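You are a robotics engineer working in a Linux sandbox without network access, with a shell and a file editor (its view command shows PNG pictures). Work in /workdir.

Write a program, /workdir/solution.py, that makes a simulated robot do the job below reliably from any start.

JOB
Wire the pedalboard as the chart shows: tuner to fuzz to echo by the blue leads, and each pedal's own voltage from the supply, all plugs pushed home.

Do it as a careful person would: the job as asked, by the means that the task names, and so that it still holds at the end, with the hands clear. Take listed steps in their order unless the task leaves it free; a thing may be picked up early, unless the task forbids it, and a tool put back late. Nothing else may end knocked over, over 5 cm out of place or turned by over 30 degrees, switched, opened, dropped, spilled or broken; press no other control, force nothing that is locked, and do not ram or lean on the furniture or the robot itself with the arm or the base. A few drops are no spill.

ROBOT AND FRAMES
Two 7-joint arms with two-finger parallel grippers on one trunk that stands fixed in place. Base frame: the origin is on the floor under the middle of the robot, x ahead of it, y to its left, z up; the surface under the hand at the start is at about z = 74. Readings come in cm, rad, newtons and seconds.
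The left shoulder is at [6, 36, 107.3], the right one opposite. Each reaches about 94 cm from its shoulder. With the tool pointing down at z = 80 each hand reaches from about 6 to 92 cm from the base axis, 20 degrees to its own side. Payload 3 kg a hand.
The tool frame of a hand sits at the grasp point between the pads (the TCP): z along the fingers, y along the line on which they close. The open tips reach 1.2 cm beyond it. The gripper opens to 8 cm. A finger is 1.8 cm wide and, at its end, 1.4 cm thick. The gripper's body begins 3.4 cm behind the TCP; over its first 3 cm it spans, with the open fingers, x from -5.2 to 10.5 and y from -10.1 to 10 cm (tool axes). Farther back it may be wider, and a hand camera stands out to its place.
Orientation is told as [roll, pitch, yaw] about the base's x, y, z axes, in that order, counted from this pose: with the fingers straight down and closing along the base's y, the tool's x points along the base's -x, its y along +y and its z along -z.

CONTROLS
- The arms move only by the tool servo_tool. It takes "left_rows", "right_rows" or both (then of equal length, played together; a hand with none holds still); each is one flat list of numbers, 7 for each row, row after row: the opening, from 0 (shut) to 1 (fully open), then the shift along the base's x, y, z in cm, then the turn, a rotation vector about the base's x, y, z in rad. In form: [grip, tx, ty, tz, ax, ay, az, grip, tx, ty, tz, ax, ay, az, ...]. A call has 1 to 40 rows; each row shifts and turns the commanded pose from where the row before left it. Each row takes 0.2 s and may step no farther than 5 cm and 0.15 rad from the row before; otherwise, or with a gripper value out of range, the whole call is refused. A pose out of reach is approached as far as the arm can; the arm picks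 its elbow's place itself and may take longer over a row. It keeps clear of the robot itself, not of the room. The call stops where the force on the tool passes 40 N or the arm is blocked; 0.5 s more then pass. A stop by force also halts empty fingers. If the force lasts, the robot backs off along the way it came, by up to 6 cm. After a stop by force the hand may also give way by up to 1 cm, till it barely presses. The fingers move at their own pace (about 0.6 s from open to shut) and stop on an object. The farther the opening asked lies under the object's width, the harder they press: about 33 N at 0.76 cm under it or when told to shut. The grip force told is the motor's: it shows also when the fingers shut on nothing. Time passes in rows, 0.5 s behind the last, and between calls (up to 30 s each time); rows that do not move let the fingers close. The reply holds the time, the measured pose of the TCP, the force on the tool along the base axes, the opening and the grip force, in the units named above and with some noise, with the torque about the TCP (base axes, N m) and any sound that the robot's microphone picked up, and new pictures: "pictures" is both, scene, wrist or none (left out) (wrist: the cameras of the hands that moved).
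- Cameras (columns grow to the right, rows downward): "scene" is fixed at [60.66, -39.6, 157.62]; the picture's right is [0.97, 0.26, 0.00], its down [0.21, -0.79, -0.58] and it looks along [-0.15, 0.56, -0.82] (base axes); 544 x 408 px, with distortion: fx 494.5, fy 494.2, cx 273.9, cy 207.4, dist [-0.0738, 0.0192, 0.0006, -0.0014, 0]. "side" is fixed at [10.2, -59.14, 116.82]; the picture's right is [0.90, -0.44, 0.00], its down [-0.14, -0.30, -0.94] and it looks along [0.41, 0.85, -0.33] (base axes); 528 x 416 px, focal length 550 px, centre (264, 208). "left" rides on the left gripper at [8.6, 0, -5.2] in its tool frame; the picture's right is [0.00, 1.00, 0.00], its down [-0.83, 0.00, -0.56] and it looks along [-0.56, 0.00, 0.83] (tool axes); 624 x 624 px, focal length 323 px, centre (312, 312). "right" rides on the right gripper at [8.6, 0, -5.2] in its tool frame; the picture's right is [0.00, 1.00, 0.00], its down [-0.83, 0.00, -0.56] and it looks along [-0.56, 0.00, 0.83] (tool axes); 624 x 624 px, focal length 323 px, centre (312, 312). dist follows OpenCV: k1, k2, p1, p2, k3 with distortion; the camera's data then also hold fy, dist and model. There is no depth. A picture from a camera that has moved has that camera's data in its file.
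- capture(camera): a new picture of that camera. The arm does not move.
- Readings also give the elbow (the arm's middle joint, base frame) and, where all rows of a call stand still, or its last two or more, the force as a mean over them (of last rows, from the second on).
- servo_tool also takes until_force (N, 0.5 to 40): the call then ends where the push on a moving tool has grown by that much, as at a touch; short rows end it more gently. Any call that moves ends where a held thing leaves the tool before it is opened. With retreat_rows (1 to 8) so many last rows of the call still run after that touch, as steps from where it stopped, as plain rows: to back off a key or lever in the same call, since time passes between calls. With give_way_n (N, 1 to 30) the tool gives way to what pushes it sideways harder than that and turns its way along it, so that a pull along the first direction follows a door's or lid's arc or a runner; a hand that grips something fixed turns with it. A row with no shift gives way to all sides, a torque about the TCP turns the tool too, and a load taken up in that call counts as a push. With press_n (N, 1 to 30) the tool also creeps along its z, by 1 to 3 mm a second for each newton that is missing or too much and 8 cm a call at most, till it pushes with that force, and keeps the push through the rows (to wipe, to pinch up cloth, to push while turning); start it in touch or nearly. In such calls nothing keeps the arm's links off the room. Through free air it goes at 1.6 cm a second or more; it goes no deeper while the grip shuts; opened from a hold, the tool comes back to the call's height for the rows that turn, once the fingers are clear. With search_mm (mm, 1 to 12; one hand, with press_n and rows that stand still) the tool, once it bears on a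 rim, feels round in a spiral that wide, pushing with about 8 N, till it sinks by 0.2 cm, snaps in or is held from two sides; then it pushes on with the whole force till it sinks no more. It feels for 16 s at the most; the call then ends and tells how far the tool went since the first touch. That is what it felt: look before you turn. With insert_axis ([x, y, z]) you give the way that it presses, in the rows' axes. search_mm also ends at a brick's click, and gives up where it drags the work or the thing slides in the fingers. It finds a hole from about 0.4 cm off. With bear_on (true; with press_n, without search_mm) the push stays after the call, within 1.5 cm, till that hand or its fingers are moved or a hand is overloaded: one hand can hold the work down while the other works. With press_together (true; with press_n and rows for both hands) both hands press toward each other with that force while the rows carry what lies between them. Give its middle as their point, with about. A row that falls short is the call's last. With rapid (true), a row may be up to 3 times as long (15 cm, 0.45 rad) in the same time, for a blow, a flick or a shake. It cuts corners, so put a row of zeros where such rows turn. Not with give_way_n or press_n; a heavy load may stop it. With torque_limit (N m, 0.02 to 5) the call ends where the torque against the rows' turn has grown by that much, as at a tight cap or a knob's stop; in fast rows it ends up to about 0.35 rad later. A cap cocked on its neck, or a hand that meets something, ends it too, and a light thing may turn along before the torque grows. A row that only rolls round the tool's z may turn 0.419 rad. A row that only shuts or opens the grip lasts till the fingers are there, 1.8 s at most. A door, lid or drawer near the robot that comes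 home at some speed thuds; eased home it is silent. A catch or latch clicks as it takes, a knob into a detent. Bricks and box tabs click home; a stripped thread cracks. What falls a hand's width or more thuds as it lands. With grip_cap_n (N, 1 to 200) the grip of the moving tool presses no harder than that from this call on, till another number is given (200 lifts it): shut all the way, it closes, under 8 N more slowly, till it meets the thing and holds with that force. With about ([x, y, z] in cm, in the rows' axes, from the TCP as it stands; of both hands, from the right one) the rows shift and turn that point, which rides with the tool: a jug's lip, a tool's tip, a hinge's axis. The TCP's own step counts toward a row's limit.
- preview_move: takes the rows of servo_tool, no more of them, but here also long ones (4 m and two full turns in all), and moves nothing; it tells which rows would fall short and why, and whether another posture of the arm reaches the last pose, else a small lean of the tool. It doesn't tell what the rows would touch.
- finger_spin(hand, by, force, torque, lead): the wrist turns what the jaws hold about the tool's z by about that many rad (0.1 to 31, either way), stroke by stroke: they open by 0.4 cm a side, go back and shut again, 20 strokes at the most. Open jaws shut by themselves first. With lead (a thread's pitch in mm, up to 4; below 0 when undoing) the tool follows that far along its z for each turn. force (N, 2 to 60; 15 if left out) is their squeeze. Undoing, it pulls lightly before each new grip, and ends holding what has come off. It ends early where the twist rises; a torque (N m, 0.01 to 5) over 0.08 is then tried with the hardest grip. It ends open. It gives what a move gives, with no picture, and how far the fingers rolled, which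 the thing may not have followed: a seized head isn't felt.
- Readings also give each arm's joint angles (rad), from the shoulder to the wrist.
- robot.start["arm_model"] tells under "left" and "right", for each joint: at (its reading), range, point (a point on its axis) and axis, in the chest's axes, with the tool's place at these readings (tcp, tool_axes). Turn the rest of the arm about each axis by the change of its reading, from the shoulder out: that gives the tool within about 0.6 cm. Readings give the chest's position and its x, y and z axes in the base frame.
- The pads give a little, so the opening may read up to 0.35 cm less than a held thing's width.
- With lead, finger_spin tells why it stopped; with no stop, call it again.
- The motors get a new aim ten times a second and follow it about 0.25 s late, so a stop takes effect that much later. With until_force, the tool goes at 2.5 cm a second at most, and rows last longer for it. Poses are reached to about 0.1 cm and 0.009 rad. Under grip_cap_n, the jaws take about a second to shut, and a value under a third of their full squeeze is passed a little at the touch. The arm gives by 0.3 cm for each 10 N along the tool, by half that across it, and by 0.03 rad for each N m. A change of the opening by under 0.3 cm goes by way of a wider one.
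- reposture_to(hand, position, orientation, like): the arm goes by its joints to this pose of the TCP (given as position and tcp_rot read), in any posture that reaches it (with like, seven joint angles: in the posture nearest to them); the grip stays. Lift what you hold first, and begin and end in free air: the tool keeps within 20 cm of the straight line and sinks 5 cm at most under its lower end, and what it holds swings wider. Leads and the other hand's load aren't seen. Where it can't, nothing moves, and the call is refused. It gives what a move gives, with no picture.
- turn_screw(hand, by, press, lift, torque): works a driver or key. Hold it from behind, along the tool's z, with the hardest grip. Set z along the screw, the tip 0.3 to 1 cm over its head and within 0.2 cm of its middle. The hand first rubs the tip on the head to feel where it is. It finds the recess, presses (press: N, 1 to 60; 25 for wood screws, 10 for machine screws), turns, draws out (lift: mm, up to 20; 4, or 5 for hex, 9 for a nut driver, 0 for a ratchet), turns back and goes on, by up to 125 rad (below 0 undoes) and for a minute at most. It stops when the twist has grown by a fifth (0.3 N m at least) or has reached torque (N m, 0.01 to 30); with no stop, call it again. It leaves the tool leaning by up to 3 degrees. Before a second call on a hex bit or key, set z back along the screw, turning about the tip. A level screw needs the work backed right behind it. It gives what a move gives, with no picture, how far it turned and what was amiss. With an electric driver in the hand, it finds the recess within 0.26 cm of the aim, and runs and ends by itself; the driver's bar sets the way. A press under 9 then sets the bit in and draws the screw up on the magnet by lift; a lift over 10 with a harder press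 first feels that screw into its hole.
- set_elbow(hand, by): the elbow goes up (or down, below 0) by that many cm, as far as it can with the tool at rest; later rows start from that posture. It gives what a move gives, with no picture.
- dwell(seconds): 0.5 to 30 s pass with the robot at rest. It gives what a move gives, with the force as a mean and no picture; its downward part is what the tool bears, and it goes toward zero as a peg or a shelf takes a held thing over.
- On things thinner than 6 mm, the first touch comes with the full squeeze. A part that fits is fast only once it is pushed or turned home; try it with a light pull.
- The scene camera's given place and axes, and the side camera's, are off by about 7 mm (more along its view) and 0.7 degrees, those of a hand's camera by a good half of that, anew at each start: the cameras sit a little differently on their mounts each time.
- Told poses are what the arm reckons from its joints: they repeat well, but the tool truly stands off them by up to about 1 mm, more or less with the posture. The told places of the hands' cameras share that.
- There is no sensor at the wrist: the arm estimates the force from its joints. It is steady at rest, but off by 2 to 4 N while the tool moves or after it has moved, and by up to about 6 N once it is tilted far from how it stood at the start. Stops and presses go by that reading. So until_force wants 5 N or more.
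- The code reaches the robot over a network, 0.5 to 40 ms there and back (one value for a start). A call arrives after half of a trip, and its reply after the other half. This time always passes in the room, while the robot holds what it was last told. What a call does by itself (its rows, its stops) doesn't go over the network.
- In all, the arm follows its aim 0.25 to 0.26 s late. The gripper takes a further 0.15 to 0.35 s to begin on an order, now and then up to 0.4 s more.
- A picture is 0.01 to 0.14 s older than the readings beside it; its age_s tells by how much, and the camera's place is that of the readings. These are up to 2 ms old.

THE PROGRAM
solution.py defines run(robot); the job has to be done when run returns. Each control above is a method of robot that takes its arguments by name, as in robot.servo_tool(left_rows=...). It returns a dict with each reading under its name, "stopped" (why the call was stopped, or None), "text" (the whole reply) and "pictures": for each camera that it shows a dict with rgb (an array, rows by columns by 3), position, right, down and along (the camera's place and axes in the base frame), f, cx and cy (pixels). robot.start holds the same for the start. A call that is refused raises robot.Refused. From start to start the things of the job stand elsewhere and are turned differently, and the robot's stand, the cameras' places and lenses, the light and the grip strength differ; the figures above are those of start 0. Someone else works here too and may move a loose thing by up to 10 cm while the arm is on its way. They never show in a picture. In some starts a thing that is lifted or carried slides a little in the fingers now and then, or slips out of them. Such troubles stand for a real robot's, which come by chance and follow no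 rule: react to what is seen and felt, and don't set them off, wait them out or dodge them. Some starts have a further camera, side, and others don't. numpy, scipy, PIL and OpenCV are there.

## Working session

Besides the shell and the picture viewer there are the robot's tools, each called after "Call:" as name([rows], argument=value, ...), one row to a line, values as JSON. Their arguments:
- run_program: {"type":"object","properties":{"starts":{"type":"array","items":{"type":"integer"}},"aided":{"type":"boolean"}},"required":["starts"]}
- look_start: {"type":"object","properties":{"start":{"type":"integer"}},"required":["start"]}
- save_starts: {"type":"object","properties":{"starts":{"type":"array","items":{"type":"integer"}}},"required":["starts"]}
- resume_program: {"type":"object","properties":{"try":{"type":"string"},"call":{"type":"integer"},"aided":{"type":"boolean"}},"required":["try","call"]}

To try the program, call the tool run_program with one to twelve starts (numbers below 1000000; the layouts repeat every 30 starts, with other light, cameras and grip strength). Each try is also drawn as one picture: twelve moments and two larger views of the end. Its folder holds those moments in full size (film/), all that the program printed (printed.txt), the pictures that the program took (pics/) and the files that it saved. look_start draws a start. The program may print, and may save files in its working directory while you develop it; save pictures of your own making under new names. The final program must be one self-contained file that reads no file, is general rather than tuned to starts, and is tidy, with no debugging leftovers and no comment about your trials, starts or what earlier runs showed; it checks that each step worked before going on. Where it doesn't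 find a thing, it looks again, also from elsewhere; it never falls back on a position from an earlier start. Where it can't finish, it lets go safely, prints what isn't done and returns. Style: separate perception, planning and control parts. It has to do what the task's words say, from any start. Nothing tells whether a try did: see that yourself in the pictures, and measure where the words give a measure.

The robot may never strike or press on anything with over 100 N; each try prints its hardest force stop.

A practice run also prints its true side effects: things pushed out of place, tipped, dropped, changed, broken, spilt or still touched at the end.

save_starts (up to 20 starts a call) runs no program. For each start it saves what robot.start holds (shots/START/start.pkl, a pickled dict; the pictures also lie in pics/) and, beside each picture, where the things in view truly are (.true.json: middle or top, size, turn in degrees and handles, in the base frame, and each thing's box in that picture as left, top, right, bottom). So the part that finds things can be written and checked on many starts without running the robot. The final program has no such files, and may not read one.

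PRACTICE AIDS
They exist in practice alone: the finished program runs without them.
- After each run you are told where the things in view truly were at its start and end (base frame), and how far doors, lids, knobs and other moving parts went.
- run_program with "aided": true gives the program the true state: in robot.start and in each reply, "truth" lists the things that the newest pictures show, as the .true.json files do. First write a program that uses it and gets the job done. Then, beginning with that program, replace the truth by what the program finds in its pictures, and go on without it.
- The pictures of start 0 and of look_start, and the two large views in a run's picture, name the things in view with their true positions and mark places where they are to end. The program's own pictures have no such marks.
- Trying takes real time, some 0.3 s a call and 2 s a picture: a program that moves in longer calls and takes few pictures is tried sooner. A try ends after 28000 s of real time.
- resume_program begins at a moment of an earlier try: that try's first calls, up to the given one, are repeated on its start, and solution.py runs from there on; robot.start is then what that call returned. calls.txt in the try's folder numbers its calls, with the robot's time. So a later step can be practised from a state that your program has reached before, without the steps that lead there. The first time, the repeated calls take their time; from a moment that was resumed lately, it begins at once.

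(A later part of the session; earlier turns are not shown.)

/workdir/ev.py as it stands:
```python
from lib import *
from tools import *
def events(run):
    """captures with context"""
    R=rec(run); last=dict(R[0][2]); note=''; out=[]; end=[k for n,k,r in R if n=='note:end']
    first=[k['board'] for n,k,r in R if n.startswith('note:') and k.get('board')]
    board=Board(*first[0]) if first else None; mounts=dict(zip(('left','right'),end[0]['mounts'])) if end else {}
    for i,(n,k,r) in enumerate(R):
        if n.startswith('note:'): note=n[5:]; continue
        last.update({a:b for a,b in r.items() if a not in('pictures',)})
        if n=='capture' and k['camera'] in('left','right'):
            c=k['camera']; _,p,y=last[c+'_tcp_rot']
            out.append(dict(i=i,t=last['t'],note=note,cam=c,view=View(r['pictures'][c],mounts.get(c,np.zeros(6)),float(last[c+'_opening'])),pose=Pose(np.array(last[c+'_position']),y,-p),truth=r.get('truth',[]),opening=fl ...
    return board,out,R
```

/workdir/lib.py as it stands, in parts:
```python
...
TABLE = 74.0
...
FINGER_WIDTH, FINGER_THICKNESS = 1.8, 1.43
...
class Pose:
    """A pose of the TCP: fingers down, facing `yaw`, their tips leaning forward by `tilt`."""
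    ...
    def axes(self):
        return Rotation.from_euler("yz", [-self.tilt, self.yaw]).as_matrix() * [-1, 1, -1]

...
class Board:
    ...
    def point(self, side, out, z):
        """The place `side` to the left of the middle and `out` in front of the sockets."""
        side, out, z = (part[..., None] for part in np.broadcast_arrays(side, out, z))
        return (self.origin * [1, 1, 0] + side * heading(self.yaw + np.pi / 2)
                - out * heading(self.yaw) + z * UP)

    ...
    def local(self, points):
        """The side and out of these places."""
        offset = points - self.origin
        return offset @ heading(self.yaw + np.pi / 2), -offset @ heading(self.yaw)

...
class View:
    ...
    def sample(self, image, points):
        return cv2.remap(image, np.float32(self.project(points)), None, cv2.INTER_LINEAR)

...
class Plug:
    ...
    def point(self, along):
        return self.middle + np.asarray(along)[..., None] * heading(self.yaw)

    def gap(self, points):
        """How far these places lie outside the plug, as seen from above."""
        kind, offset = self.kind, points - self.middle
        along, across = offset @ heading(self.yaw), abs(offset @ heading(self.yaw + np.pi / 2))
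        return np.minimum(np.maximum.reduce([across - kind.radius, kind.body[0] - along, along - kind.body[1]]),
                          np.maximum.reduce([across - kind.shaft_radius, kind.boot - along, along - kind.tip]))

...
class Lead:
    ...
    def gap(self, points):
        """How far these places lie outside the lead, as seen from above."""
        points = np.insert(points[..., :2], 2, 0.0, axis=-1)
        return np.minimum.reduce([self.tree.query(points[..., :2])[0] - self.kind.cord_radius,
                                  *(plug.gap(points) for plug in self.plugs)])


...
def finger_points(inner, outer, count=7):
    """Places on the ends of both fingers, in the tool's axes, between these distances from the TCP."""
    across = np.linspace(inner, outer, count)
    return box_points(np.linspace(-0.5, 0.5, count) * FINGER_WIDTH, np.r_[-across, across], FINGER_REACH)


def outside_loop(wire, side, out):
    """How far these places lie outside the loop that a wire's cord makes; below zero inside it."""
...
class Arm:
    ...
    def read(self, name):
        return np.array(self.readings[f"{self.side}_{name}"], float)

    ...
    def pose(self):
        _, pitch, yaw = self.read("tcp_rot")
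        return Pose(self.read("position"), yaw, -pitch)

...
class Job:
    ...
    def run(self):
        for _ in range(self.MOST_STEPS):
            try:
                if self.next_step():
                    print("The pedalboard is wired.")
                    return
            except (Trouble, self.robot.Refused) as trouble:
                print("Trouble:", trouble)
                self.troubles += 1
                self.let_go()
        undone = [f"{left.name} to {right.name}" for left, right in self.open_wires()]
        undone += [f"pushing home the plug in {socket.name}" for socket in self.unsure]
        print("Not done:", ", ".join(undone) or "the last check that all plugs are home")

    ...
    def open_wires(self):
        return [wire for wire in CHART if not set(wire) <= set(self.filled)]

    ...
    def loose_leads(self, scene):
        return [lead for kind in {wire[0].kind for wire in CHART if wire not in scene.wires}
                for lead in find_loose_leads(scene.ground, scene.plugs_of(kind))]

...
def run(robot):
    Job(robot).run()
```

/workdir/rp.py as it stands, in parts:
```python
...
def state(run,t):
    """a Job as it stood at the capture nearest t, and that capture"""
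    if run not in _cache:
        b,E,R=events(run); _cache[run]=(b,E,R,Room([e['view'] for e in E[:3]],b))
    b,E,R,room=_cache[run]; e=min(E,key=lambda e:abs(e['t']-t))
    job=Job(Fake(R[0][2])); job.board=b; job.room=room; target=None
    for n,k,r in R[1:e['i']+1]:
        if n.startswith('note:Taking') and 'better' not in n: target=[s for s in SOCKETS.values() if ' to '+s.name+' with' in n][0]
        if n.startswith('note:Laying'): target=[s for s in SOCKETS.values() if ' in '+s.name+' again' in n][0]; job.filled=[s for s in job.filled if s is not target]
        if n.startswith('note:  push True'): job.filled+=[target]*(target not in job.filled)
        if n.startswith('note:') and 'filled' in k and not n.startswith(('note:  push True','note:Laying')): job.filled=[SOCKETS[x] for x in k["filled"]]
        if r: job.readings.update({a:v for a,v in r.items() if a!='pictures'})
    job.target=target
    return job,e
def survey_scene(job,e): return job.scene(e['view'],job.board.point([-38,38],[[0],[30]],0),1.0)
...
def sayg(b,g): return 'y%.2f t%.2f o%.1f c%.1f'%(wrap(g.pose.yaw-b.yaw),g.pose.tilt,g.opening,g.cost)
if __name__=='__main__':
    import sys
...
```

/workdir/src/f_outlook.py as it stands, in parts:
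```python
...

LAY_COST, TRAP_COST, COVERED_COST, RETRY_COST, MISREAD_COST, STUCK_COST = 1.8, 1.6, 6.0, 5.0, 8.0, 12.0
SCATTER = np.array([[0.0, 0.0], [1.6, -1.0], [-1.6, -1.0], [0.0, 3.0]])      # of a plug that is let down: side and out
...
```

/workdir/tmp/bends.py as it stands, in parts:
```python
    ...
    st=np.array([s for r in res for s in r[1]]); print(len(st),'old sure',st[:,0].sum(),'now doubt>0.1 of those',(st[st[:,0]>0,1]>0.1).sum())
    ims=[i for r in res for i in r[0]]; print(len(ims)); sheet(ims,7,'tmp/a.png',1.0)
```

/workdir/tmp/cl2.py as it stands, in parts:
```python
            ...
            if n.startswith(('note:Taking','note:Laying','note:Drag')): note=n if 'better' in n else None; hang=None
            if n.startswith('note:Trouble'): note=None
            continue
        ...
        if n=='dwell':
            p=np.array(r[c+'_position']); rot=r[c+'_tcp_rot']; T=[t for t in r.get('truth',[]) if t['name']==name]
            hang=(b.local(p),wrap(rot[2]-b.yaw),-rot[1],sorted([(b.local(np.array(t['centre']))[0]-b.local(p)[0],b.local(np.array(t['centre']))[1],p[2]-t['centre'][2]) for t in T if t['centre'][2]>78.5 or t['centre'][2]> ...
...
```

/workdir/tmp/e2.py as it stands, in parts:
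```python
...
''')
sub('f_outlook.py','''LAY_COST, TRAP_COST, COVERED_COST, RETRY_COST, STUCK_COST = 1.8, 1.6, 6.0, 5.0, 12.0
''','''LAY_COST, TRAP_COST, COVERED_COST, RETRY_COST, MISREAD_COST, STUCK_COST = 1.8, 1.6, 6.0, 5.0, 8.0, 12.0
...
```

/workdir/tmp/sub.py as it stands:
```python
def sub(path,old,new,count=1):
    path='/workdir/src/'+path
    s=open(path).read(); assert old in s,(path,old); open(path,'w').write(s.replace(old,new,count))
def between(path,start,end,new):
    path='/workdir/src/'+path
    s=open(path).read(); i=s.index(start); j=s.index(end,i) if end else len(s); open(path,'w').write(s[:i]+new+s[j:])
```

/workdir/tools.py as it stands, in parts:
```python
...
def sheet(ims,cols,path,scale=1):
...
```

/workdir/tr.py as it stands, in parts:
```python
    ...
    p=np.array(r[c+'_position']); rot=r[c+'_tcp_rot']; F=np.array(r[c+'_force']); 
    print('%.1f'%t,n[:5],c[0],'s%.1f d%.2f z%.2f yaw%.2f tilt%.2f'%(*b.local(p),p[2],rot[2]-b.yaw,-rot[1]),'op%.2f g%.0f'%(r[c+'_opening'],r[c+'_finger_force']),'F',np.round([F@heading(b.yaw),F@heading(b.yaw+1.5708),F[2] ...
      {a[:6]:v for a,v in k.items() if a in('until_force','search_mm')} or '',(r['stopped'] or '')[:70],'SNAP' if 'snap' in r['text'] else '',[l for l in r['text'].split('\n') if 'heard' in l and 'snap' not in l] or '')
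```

```bash
cd /workdir; cat x_same.py | head -50; cat x_common.py | head -60; cat dev.py
```

```text
# experiment: landings of a held black plug (resume 020_start5 call 199)
TRIALS=[(-13,15,20,5),(-13,15,20,5),(-13,15,20,5),(-13,15,20,0),(-13,15,20,0),(-11,15,20,5),(-16,15,20,5),(-13,13,10,0),(-13,17,22,5),(-16,15,20,3,'L'),(-16,15,20,5,'L'),(-16,15,20,0,'L'),(-16,15,20,-4,'L')]
def run(robot):
    robot=Recorder(robot); R=dict(robot.start)
    R.setdefault('arm_model',None)
    class K:
        def __init__(s,*a): pass
    globals()['Kinematics']=K
    R['arm_model']={'left':None}; R.setdefault('chest position',[0,0,0]); R.setdefault('chest axes',None)
    arm=Arm(robot,'left',R,set()); arm.asked_opening=0.0
    b=Board(np.array([77.717, 8.799, 77.941]),-0.0579); sock=-2.4
    def P(s,d,z,t=0.0): return Pose(b.point(s,d,TABLE+z),b.yaw,t)
    def where():
        r=robot.capture(camera='scene'); me=arm.pose.position
        ps=[t for t in r.get('truth',[]) if t['name']=='power plug' and np.linalg.norm(np.array(t['centre'])-me)>2.5 and b.local(np.array(t['centre']))[1]>2]
        if not ps:
            r=robot.capture(camera='left')
            ps=[t for t in r.get('truth',[]) if t['name']=='power plug' and np.linalg.norm(np.array(t['centre'])-me)>2.5 and b.local(np.array(t['centre']))[1]>2]
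        return ' '.join('(%.1f %.1f z%.1f y%.0f)'%(*b.local(np.array(t['centre'])),t['centre'][2]-TABLE,(t.get('turn',t.get('yaw',0))+90-np.degrees(b.yaw)+90)%180-90) for t in ps)
    for n,k in [('servo_tool', {'left_rows': [0.0, 0.039975403170359414, -0.2511262183231011, 8.916323730545628e-05, -0.0003079403737780899, -0.0017321856727780768, -0.013781174240373171, 0.0, 0.11377614748485598, -0.714743852150356, 0.0002537722908186879, 9.904820111356907e-05, -2.2240928107252036e-05, -0.03651422815729313, 0.0, 0.1783517987600476, -1.1204092817492146, 0.00039780521261434387, 0.00015347290778429135, -4.21048512427537e-05, -0.057238519742500875, 0.0, 0.23370235699592, -1.4681225071196558, 0.0005212620027492676, 0.00019703695051980486, -6.834528289684738e-05, -0.075002198169775, 0.0, 0.2798278221924875, -1.7578835282616971, 0.0006241426611808265, 0.0002284126456562717, -0.00010098623675236973, -0.08980526345685369, 0.0, 0.31672819434973576, -1.9896923451753246, 0.0007064471879232315, 0.00024644751018095153, -0.00013850355311980956, -0.1016477156323188, 0.0, 0.3444034734676791, -2.1635489578605487, 0.0007681755829906933, 0.000250547197883004, -0.00017814959221833641, -0.11052955472807911, 0.0, 0.3628536595463032, -2.2794533663173624, 0.0008093278463690012, 0.00024102907897657802, -0.00021639165057643763, -0.11645078077334313, 0.0, 0.3720787525856224, -2.337405570545771, 0.0008299039780581552, 0.00021933912939627097, -0.0002494391346237709, -0.1194113937900999, 0.0, 0.3720787525856224, -2.337405570545771, 0.0008299039780439443, 0.00018806206054256295, -0.00027379225144372025, -0.11941139379010021, 0.0, 0.3628536595463032, -2.2794533663173624, 0.0008093278463690012, 0.00015070598408696578, -0.00028671949656750614, -0.11645078077334298, 0.0, 0.3444034734676791, -2.1635489578605487,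 0.0007681755829906933, 0.00011129750617382122, -0.0002865729238676528, -0.11052955472807895, 0.0, 0.31672819434973576, -1.9896923451753246, 0.0007064471879232315, 7.38660225128483e-05, -0.0002728798640781143, -0.10164771563231895, 0.0, 0.2798278221924875, -1.7578835282616936, 0.0006241426611808265, 4.191425123914933e-05, -0.0002461986032701038, -0.0898052634568535, 0.0, 0.23370235699592, -1.4681225071196629, 0.0005212620027492676, 1.7960309518657413e-05, -0.00020777888450568383, -0.07500219816977509, 0.0, 0.1783517987600476, -1.1204092817492075, 0.00039780521261434387, 3.199346339617529e-06, -0.00015911164666660113, -0.05723851974250085, 0.0, 0.11377614748485598, -0.7147438521503631, 0.0002537722908186879, -2.7173750788381514e-06, -0.00010147817942589726, -0.03651422815729322, 0.0, 0.039975403170359414, -0.25112621832309756, 8.916323730545628e-05, -1.8339440152165794e-06, -3.561835704289218e-05, -0.012829323416273172]}), ('dwell', {'seconds': 4.0}), ('servo_tool', {'left_rows': [0.0, -0.006651195723492265, -0.011192813751516262, -1.8824999999999932, 0.004416831206822322, 0.0005025552561868208, 0.0019441473036284247, 0.0, -0.006651195723492265, -0.011192813751515374, -1.8825000000000074, 4.249977505532338e-05, 0.0007487948846201903, -0.00046449118801917963, 0.0, -0.006651195723506476, -0.011192813751516262, -1.8825000000000074, 4.284757909996749e-05, 0.0007487750630722813, -0.0004644911880191514, 0.0, -0.006651195723492265, -0.011192813751516262, -1.8824999999999932, 4.319537390013379e-05, 0.0007487550799740241, -0.0004644911880191687, 0.0, -0.746879578595312, 0.3637975712605517, -1.7333333333333343, 0.0019275229964546155, 0.0332775564939683, 3.34131667194284e-18, 0.0, -0.7468795785952977, 0.3637975712605517, -1.7333333333333343, 0.0019275229964546123, 0.033277556493968276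, 6.5674155276117875e-18, 0.0, -0.746879578595312, 0.36379757126055123, -1.7333333333333343, 0.0019275229964546114, 0.03327755649396822, -1.0054448849548079e-17, 0.0, -0.7468795785952977, 0.36379757126055123, -1.7333333333333343, 0.0019275229964546112, 0.03327755649396824, 3.673415083555821e-18, 0.0, -0.746879578595312, 0.3637975712605517, -1.7333333333333343, 0.00192752299645461, 0.03327755649396823, -3.988569698657934e-18, 0.0, -0.7468795785952977, 0.3637975712605517, -1.7333333333333343, 0.0019275229964546186, 0.0332775564939683, 4.608712650955642e-19, 0.0, -0.746879578595312, 0.36379757126055123, -1.73333333333332, 0.0019275229964546123, 0.033277556493968304, -3.97501466144924e-18, 0.0, -0.7468795785953048, 0.3637975712605517, -1.7333333333333485, 0.0019275229964546075, 0.0332775564939682, 3.754745306807979e-18, 0.0, -0.7468795785953048, 0.36379757126055123, -1.73333333333332, 0.0019275229964546144, 0.0332775564939683, -3.592084860303662e-18, 0.0, -0.7468795785953048, 0.3637975712605517, -1.7333333333333343, 0.0019275229964546105, 0.03327755649396825, 6.970677884570407e-18, 0.0, -0.7468795785953048, 0.3637975712605508, -1.7333333333333343, 0.00192752299645461, 0.033277556493968234, -2.439906697564751e-19, 0.0, -0.746879578595312, 0.36379757126055257, -1.7333333333333343, 0.0019275229964546153, 0.033277556493968324, 0.0, 0.0, -0.7468795785953048, 0.3637975712605517, -1.7333333333333343, 0.0019275229964546118, 0.03327755649396825, -3.4463682103102105e-18, 0.0, -0.7468795785953048, 0.3637975712605508, -1.7333333333333343, 0.0019275229964546116, 0.03327755649396826, 3.700525157973205e-18, 0.0, -0.7468795785953048, 0.3637975712605517, -1.7333333333333343, 0.0019275229964546116, 0.033277556493968255, -3.466700766123251e-18]}), ('servo_tool', {'left_rows': [0.0, 1.2465084666924326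, 1.1309220029769969, -0.11499999999999488, -0.0019752392481830854, 0.00045774205787532744, 0.0008533389019059844, 0.0, 1.2465084666924326, 1.1309220029769966, -0.1150000000000091, 2.0558441816089606e-05, 0.00033269876522426745, 0.0008570058522033065, 0.0, 1.2465084666924398, 1.1309220029769973, -0.11499999999999488, 2.0273309509867382e-05, 0.0003327162617504222, 0.0008570058522032936, 0.0, 1.2465084666924326, 1.1309220029769964, -0.11499999999999488, 1.998816231373044e-05, 0.00033273351391012256, 0.0008570058522033055, 0.0, 1.2465084666924326, 1.1309220029769982, -0.1150000000000091, 1.9703000437107884e-05, 0.0003327505216907006, 0.0008570058522033019, 0.0, 1.2465084666924326, 1.1309220029769964, -0.11499999999999488, 1.9417824089439298e-05, 0.00033276728507966276, 0.0008570058522032977]})]:
        arm.note(getattr(robot,n)(**k)); print(n,R['t'],where(),flush=True)
class X:
    def __init__(s,robot,board=None,mount=None):
        s.robot=robot=Recorder(robot); s.rd=dict(robot.start)
        s.L=Arm(robot,'left',s.rd); s.R=Arm(robot,'right',s.rd); s.board=board
        s.R.move(Pose(np.array([40,-32,110.]),0.0))
    def go(s,*p,**k):
        s.L.move(*p,**k)
    def tr(s,name,tag='',cam='scene'):
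        s.robot.note(tag); r=s.robot.capture(camera=cam); b=s.board
        o=' '.join('(%.1f,%.1f,%.1f|%d/%d)'%(*b.local(np.array(x['centre'])),x['centre'][2],np.degrees(wrap(np.radians(x['yaw']+90)-b.yaw)),x['tilt']) for x in r['truth'] if name in x['name'])
        print(tag,'tcp %.1f,%.1f,%.1f'%(*b.local(s.L.pose.position),s.L.pose.position[2]),o)
        return [x for x in r['truth'] if name in x['name']]
    def pick(s,c,a,kind,m,tilt=0):
        L=s.L; g=Pose(np.array(c)+(kind.hold if abs(m)<0.2 else -0.3)*heading(a),a+m,tilt).at_height(75.4+0.9*np.sin(tilt))
        L.asked_opening=1.8*np.tan(abs(m))+2*kind.radius/np.cos(m)+1.0
        L.prepare(g.at_height(87),g)
        s.go(g.at_height(87),g.at_height(78)); L.try_move(g,speed=2,until_force=8)
        s.robot.note('open'); L.look(); L.set_opening(0); print('shut',L.opening,L.read('force')); s.robot.note('shut'); L.look(); return g
    def push(s,n,step=0.15,lim=18):
        b=s.board; L=s.L
        for k in range(n):
            L.send([[*(step*heading(b.yaw)),0,0,0]]); F=L.read('force')
            print('   d %.2f F %.1f %.1f %.1f'%(b.local(L.pose.position)[1],-F@heading(b.yaw),F@heading(b.yaw+1.57),F[2]),[x for x in s.rd['text'].split('\n') if 'heard' in x])
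            if -F@heading(b.yaw)>lim: break
MOST_TROUBLES=7
class _Enough(BaseException): pass
def run(robot):
    import builtins
    robot=Recorder(robot); job=Job(robot); t0=_time.time(); n=[0]
    def log(*a):
        text=' '.join(map(str,a)); robot.note(text,filled=[s.name for s in job.filled],board=job.board and (job.board.origin,job.board.yaw))
        if text.startswith('  push True'): return
        for x,y in (('Taking a ',''),(' plug to ','>'),(' with the ',' '),(' hand.',''),('a better place','LAY'),('the force on the tool changed by as much as was asked','touch')): text=text.replace(x,y)
        builtins.print('%.0f'%job.readings['t'],text[:110],flush=True)
        n[0]+=text.startswith(('Trouble','Laying','Unplug'))+0.5*('LAY' in text)
        if n[0]>MOST_TROUBLES: raise _Enough()
    globals()['print']=log
    try: job.run()
    except _Enough: pass
    finally:
        job.robot.note('end',board=(job.board.origin,job.board.yaw),mounts=(job.left.mount,job.right.mount))
        builtins.print('real %.0f cpu %.0f'%(_time.time()-t0,_time.process_time()),{k:int(v) for k,v in robot.real.items()},len(job.filled))
```

```bash
cd /workdir && for r in runs/03[0-2]_* runs/027_*; do echo -n "${r:5}: "; grep -v -E '^(real|[0-9]+   (hold|seats))' $r/printed.txt | sed -E 's/^[0-9]+ //; s/ left$//; s/ right$/(R)/; s/black/k/; s/blue/b/; s/ cord to LAY/~/; s/>LAY/-/; s/>(tuner|fuzz|echo|supply) [a-z0-9]+( V)?/+/; s/The pedalboard is wired./OK/; s/Trouble: (.{0,28}).*/[\1]/; s/Unplugging.*/UNW/; s/Laying the lead.*/REDO/; s/Dragging.*/DRAG/' | tr '\n' ' '; echo; done
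```

```text
030_start0: b~ k- b+ b+ k~ k+(R) [the plug is not where it was] [the right arm has no posture] [the right arm has no posture] [the right arm has no posture] [the right arm has no posture] [the right arm has no posture] 
030_start14: k- DRAG DRAG k~ b+ b+ b- [something is in the way of t] b- [something is in the way of t] k~ [the fingers shut to 0.00 cm,] b- [something is in the way of t] DRAG b+ b+ k+ k+ k+ k+ OK 
030_start19: b~ b~ b+ b+ k~ k~ k+ k+ b- k+ k+ b+ b+ OK 
030_start25: k- b~ [the left hand did not get th] b+ b+ k~ k+ k+ k+ k+ [no loose lead can be taken] [no loose lead can be taken] [no loose lead can be taken] [no loose lead can be taken] [no loose lead can be taken] 
030_start26: b- b~ b+ b+ k~ k+ k+ b+ b+ k- k+ k+ OK 
030_start9: k- b+ b+ k+ k+ k+ k+ b+ b+ OK 
031_start10: b+ b+ k+ k+ b+ b+ k+ k+ OK 
031_start12: b+ b+ b~ DRAG b- k+ k+ b+ b+ k+ k+ OK 
031_start13: k~ b+ b+ k+ k+ b+ b+ k+ k+ OK 
031_start17: DRAG b~ k~ b+   rock -0.3 False   rock 0.3 True b+ [fuzz out is not where it was] b+ k+(R) k+ k+ k+ [no loose lead is to be seen] [no loose lead is to be seen] [no loose lead is to be seen] [no loose lead is to be seen] [no loose lead is to be seen] [no loose lead is to be seen] 
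031_start18: b~ k- k~ k+ k+ b+   rock -0.3 False   rock 0.3 False   push False 0.39 -0.79   rock -0.3 False   rock 0.3 False   push False 0.38 -0.76   rock -0.3 False   rock 0.3 False   push False 0.5 -0.68 [the plug does not go into fu] b~ [something is in the way of t] b+ b+ k~ [the fingers shut to 0.00 cm,] k~ k- [there is no room for the fin] 
031_start22: k+ k+ b+ b+ b+ b+ k+ k+ OK 
032_start20: k~ b~ k+ k+ b+ b+ b+ b+ k- k- k- [the plug is not where it was] k- [the plug is not where it was] k- [the fingers shut to 0.39 cm,] DRAG [the fingers shut to 0.00 cm,] 
032_start23: b- b+ b+ k+ k+ b+ b+ k+ k+ OK 
032_start24: b+ b+ DRAG UNW REDO b~ b- k~ k+ k+ UNW REDO k~ b+ [there is no room for the fin] k- 
032_start27: b+ b+ b+ b+ k+ k+ k~ k+ k+ OK 
032_start28: k~ b+ b+ k+ k+ k+ k+ b+ b+ OK 
032_start29: b- k+ k+ b+ b+ k~ b~ k- b+ b+ k- UNW REDO k- b- b+ b+ [no loose lead is to be seen] [no loose lead is to be seen] 
027_start11: b~ b- k+ k+ b+ b+ b+ b+ k+ k+ OK 
027_start14: k- k~ k~ k~ k+ k+ b~ b- b~ b- b+ b+ k- k~ k- k~ k~ UNW 
027_start16: b~ b+ b+ k- k- k+ k+ b+ b+(R) k+ REDO REDO k+ REDO k+ k+ [the left arm has no posture ] [the left arm has no posture ] [the left arm has no posture ] 
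027_start21: b+ b+ k+ k+ k~ [something is in the way of t] k~(R) [the right hand did not get t] k~ [something is in the way of t] k- b- k+ k+ b+ b+ OK 
027_start6: b+ b+ b- UNW REDO b+ b+ UNW REDO k~ k+ k+ b+ b+ b- k+ k+ b+ b+ OK 
027_start8: b~ [something is in the way of t] k- b~ b+ b+ k+ k+ k+ k+ b+ b+ OK 
```

```bash
cd /workdir && cat > tmp/traps.py <<'E'
import sys; sys.path.insert(0,'/workdir')
from rp import *
import glob
from multiprocessing import Pool
def one(run):
    b,E,R=events(run); out=[]; ims=[]; t=0; rd={}
    surveys=[e for e in E[3:] if e['pose'].position[2]>100 and abs(b.local(e['pose'].position)[0])<4]
    for i,(n,k,r) in enumerate(R):
        if not n.startswith('note:Taking'): continue
        e=[e for e in surveys if e['i']<i][-1]; job,_=state(run,e['t'])
        if any(set(w)&set(job.filled) for w in job.open_wires()) or not job.filled: continue
        side='left' if 'left hand' in n else 'right'; pos=None; fmax=0
        for n2,k2,r2 in R[i+1:]:
            if n2.startswith('note:'): break
            if pos is None and r2.get(side+'_finger_force',0)>10: pos=np.array(r2[side+'_position'])
            if pos is not None and n2=='dwell': break
            if pos is not None: fmax=max(fmax,np.linalg.norm(r2[side+'_force']))
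        if pos is None: continue
        sc=survey_scene(job,e); leads=job.loose_leads(sc)
        if not leads: continue
        lead=min(leads,key=lambda l:l.gap(pos)); 
        depth=[outside_loop(w,*b.local(np.insert(lead.spine,2,0.0,axis=1))).min() for w in sc.wires]
        out.append(min(depth))
        if min(depth)<-0.3:
            nxt=[x for x in surveys if x['i']>i][:1]; pair=[]
            for x in [e]+nxt:
                S,O=np.meshgrid(np.arange(30,-32,-0.16),np.arange(-3,27,0.16))
                im=x['view'].sample(x['view'].rgb,b.point(S,O,74.6)); im=np.uint8(255*(im/255)**0.8); pair.append(im)
            s,o=b.local(pos); cv2.circle(pair[0],(int((30-s)/0.16),int((o+3)/0.16)),8,(255,0,0),2)
            cv2.putText(pair[0],'%s:%.0f F%.0f'%(run.replace('start',''),e['t'],fmax),(3,180),0,0.5,(255,255,0),1)
            ims+=pair if len(pair)==2 else []
    return out,ims
if __name__=='__main__':
    runs=[r[5:] for p in sys.argv[1:] for r in sorted(glob.glob('runs/'+p))]
    with Pool(2) as p: res=p.map(one,runs,1)
    d=np.array([x for r in res for x in r[0]]); print(len(d),(d<-0.3).sum())
    sheet([i for r in res for i in r[1]],6,'tmp/a.png',0.85)
E
rm -f tmp/a.png; time python tmp/traps.py '03[0-2]_*' '027_*' 2>&1 | tail -5
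```

```text
97 21
real	0m26.959s
user	0m46.751s
sys	0m3.444s
```

View /workdir/tmp/a.png

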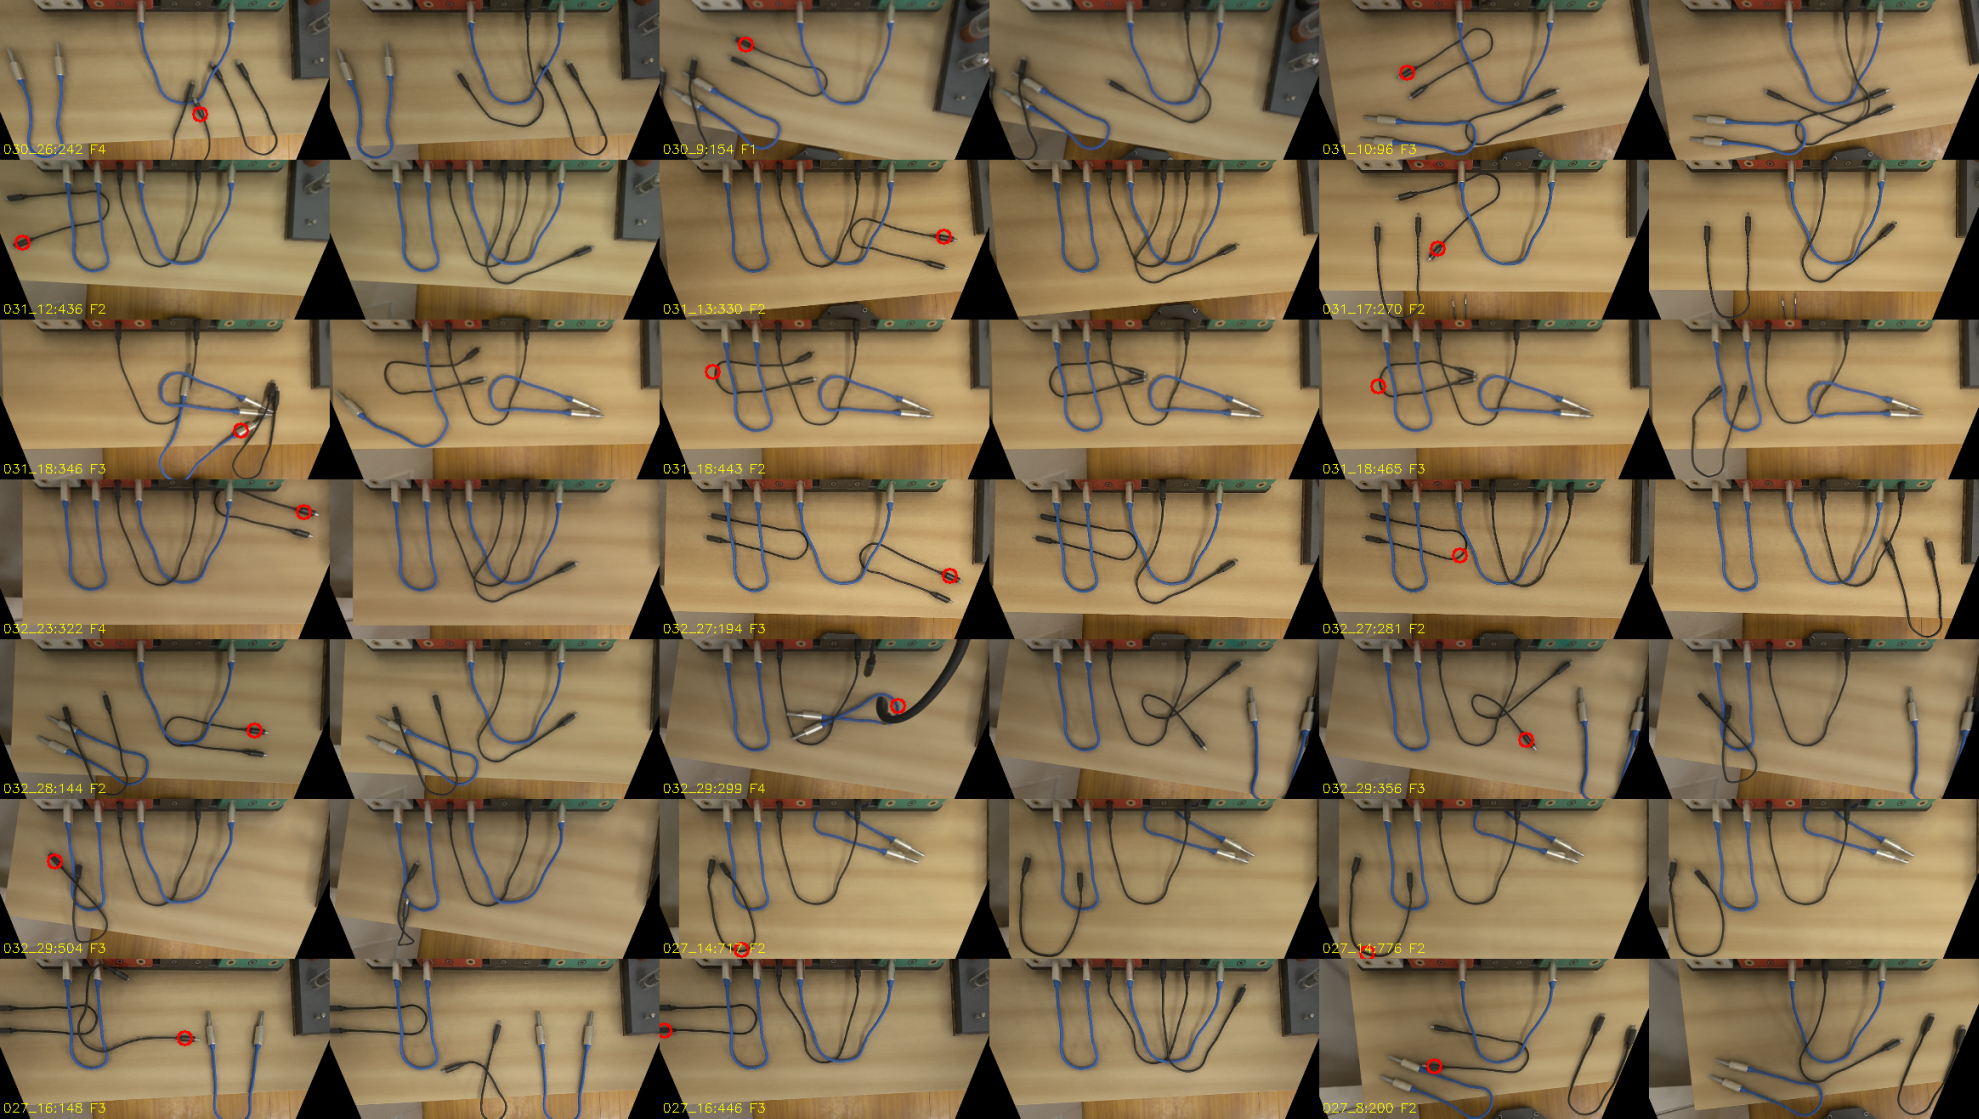

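```bash
cd /workdir && time python t13.py > tmp/p_old.txt; python - <<'E'
import sys; sys.path.insert(0,'/workdir/tmp')
from sub import *
sub('f_outlook.py','= 1.8, 1.6, 6.0, 5.0, 8.0, 12.0','= 2.8, 0.5, 6.0, 5.0, 8.0, 12.0')
E
python build.py; python t13.py > tmp/p_new.txt; cut -c1-230 tmp/p_new.txt; for f in old new; do grep -o -E 'LAY|lay\(|\?\?|DRAG' tmp/p_$f.txt | sort | uniq -c; done
```

```text
0 u2u2a2a2 L20 R-25 l 6.9 blue 11,17 c0.1>LAY land 17 7s | B+1(-24,8)[0.5 0.0 0.4] C+1(-17,15)[0.0 0.1 1.0] D-1(8,12)[0.5 1.0 0.1] A+1(16,9)[0.0 0.0 0.1]
1 u2a2u2a2 L20 R-27 l 11.9 CORD0.4 -9,16 c0.7>LAY land -23 7s | lay(U4,4)>-14[2.8 0.0] C-1(9,10)[1.4 0.0 0.5] B-1(-11,9)[0.0 0.0 0.3] D-1(-19,9)[0.0 0.0 0.1] A+1(16,18)[0.0 0.1 0.3]
2 a2u2u2a2 L24 R-22 l 3.7 blue -16,9 c0.3>echo in land -5 7s | C+1(-11,20)[0.0 1.1 0.5] D-1(25,12)[0.0 0.0 0.1] A+1(23,18)[0.0 0.0 0.1]
3 a2u2a2u2? L21 R-26 l 9.8 blue 11,16 c0.0>echo in land -3 8s | lay(U-8,18)>16[0.1 0.2] D-1(5,12)[0.0 2.3 1.8] C+1(-20,20)[0.0 1.0 0.1] A+1(13,9)[0.0 0.0 0.1]
4 u2a2a2u2 L20 R-28 l 8.1 CORD0.4 -1,11 c0.3>LAY land -20 7s | C-1(10,7)[0.7 0.0 0.5] B-1(21,15)[0.0 0.1 0.3] D-1(-16,9)[0.1 0.0 0.1] A+1(-27,7)[0.0 1.0 0.3]
5 a2u2u2a2 L24 R-22 l 9.3 CORD0.6 -1,14 c0.5>LAY land -21 7s | A+1(-13,8)[2.1 0.0 1.9] C-1(-9,12)[0.0 0.0 0.5] B-1(-18,9)[0.1 0.0 0.3] D-1(23,10)[0.1 0.9 0.1]
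6 a2u2u2a2 L26 R-21 l 2.7 blue -14,12 c0.0>echo in land -3 7s | A+1(20,16)[0.0 0.0 0.9] C+1(-11,20)[0.0 0.3 0.6] D-1(26,5)[0.2 0.5 0.1]
7 a2a2u2u2 L23 R-24 l 4.3 blue -22,8 c1.3>fuzz out land -6 10s | D-1(17,11)[0.3 0.5 0.5] A+1(13,18)[0.0 0.5 0.5] C+1(-24,23)[0.0 0.0 0.6]
8 a2u2u2a2 L16 R-30 l 7.2 CORD0.6 1,8 c0.5>LAY land -28 11s | C-1(4,14)[0.0 0.0 1.5] B-1(15,20)[0.0 0.0 1.0] D-1(-20,14)[0.0 0.5 0.1] A+1(-30,9)[0.1 0.0 0.7]
9 a2u2u2a2 L30 R-16 l 7.3 blue -8,12 c0.1>echo in land -9 8s | C+1(-9,19)[0.1 2.3 1.5] D-1(15,8)[0.7 1.0 0.1] A+1(23,12)[0.0 0.0 0.1]
10 a2a2u2u2 L22 R-24 l 4.1 blue -18,9 c1.5>echo in land -3 7s | C+1(14,11)[0.3 0.5 0.1] A+1(18,19)[0.0 0.0 0.5] D-1(-13,14)[0.5 0.4 0.1]
11 a2u2u2a2 L22 R-24 l 9.2 blue 19,15 c0.0>fuzz in land 19 7s | lay(U-3,5)>20[0.6 0.0] lay(U-6,13)>2[0.1 0.4] C-1(4,9)[0.0 0.0 0.5] B-1(23,9)[0.0 0.0 0.6] D-1(-24,13)[0.0 0.0 0.1]
12 a2a2u2u2 L28 R-18 l 5.2 blue -13,9 c1.0>echo in land -5 12s | A+1(21,13)[0.0 0.0 0.9] C+1(-9,19)[1.0 0.5 0.6] D-1(26,8)[0.0 0.5 0.1]
13 u2u2a2a2 L22 R-23 l 6.5 blue -21,9 c1.2>echo in land -3 7s | D-1(10,10)[1.8 0.5 1.5] C+1(-22,17)[0.0 1.0 0.2] A+1(17,18)[0.0 0.0 0.1]
14 a2a2u2u2 L21 R-26 l 4.9 DRAG -7,6 c2.8 y0.4 by -9,8 7s | 
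15 a2u2a2u2 L25 R-22 l 5.2 black -6,23 c1.2>supply 9 V land 1 7s | B-1(-13,8)[0.2 0.2 0.3] D-1(20,9)[0.7 0.5 0.1] A+1(23,19)[0.0 0.0 0.1]
16 a2u2u2a1 L26 R-20 l 7.9 CORD0.6 -0,8 c0.2>LAY land -14 7s | A-1(12,19)[0.0 0.0 2.6] C+1(-4,19)[0.0 0.6 0.7] B-1(-11,9)[0.0 0.0 0.3] D-1(29,10)[0.0 0.5 0.1]
17 u2a2a2u2 L24 R-22 l 5.4 DRAG -15,6 c1.6 y0.4 by 4,4 7s | 
18 a2u2u2a2 L24 R-23 l 9.3 black -19,13 c0.5>fuzz 9 V land -5 7s | lay(-19,8)>-20[2.0 0.5] B-1(23,16)[0.0 0.0 0.3] D-1(14,10)[0.9 1.0 0.5] A+1(-23,9)[0.3 0.0 0.1]
19 a2a2u2u2 L27 R-20 l 9.2 blue 15,14 c0.2>tuner out land 7 8s | lay(U2,6)>-14[0.1 0.0] C-1(-4,14)[0.0 0.5 0.5] B-1(-11,9)[0.0 0.0 0.3] D-1(24,7)[0.2 0.7 0.1]
20 a2u2a2u2 L22 R-25 l 6.3 blue -11,9 c1.6>echo in land -3 7s | C+1(-25,20)[0.0 0.1 1.6] D-1(18,9)[1.7 1.0 0.1] A+1(21,13)[0.0 0.0 0.1]
21 u2a2u2a2? L18 R-29 l 6.6 blue -25,7 c0.7>echo in land -8 7s | C+1(11,11)[1.0 0.1 1.9] D-1(-25,11)[0.1 0.0 0.1] A+1(18,14)[0.0 0.5 0.5]
22 u2a2a2u2 L18 R-28 l 4.0 blue 8,22 c0.0>fuzz out land -2 7s | C+1(17,8)[1.7 0.4 0.1] A+1(-27,8)[0.1 0.5 0.9] D-1(-17,15)[0.0 0.0 0.1]
23 a2u2u2a2 L20 R-28 l 5.1 blue 7,14 c0.5>echo in land -8 7s | C+1(17,10)[0.6 0.0 0.1] A+1(-17,11)[0.4 1.0 0.7] D-1(-28,3)[0.8 0.5 0.1]
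24 a2u2a2u2 L24 R-22 l 7.2 blue 14,11 c0.2>fuzz in land 19 7s | lay(U-4,2)>-20[1.2 0.0] C-1(-12,12)[0.0 0.0 0.5] B-1(-17,9)[0.1 0.0 0.3] D-1(24,8)[0.1 0.7 0.1]
25 a2a2u2u2 L21 R-25 r 7.4 CORD0.6 1,7 c0.5>LAY land -21 7s | lay(16,13)>14[0.0 0.0] B+1(6,15)[0.0 0.3 0.3] C+1(11,9)[0.0 0.0 0.1] A+1(-22,9)[0.2 0.5 0.5] D-1(-17,16)[0.0 1.0 0.1]
26 u2u2a2a2 L28 R-19 l 10.4 blue 23,15 c0.0>LAY land 23 7s | lay(U1,9)>-17[0.1 0.0] C-1(-8,16)[0.7 1.8 0.5] B-1(-14,9)[0.2 0.0 0.3] D-1(16,10)[0.2 0.6 0.1] A+1(22,9)[0.0 0.0 0.1]
27 a2u2a2u2 L24 R-24 l 6.4 blue -20,8 c1.0>echo in land -6 7s | D-1(20,8)[1.0 0.1 1.6] A+1(17,13)[0.0 0.0 0.5] C+1(-23,19)[0.1 1.0 0.6]
28 a2a2u2u2 L22 R-25 l 7.3 CORD0.4 3,6 c1.0>LAY land 10 7s | C-1(-18,14)[0.0 0.0 0.5] B-1(-25,6)[0.7 0.1 0.3] D-1(14,9)[0.0 0.5 0.1] A+1(18,13)[0.0 0.0 0.1]
29 a2a2u2u2 L22 R-25 l 8.6 CORD0.4 0,6 c1.2>LAY land 21 8s | B+1(11,12)[0.0 1.8 0.4] C+1(16,9)[0.0 0.0 0.1] A+1(-19,13)[0.3 1.0 0.5] D-1(-25,18)[0.0 0.2 0.1]
      2 DRAG
     17 LAY
     18 lay(
      2 DRAG
     10 LAY
      9 lay(
real	2m22.899s
user	4m39.225s
sys	0m0.489s
```

```bash
cd /workdir && cat > tmp/inway.py <<'E'
import sys; sys.path.insert(0,'/workdir')
from rp import *
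import glob
ims=[]
for run in [r[5:] for p in sys.argv[1:] for r in sorted(glob.glob('runs/'+p))]:
    txt=open('runs/'+run+'/printed.txt').read()
    if 'in the way' not in txt and 'fingers shut' not in txt: continue
    b,E,R=events(run); low=None
    for i,(n,k,r) in enumerate(R):
        if n=='servo_tool':
            side='left' if 'left_rows' in k else 'right'; _,p,y=r[side+'_tcp_rot']; pose=Pose(np.array(r[side+'_position']),y,-p)
            if k.get('until_force')==8.0 and pose.position[2]<80: low=(pose,float(r[side+'_opening']),np.round(r[side+'_force']),r['t'])
        if n.startswith('note:Trouble') and ('in the way' in n or 'fingers shut' in n):
            e=[e for e in E if e['i']<i][-1]; pose,op,F,t=low; s0,o0=b.local(pose.position)
            S,O=np.meshgrid(s0+np.arange(8,-8,-0.05),o0+np.arange(-7,7,0.05))
            im=e['view'].sample(e['view'].rgb,b.point(S,O,74.5)); im=np.uint8(255*(im/255)**0.7)
            for q in pose.position+finger_points(op/2,op/2+FINGER_THICKNESS,3)@pose.axes.T:
                s,o=b.local(q); cv2.circle(im,(int((s0+8-s)*20),int((o-o0+7)*20)),2,(0,255,0),-1)
            cv2.putText(im,'%s:%.0f z%.2f %s'%(run.replace('start',''),t,pose.position[2]-TABLE,F),(3,14),0,0.45,(255,255,0),1); cv2.putText(im,n[14:50],(3,274),0,0.45,(255,255,255),1); ims.append(im)
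sheet(ims,6,'tmp/a.png',1.0)
E
rm -f tmp/a.png; python tmp/inway.py '03[0-2]_*' '027_*'
```

```text
(no output)
```

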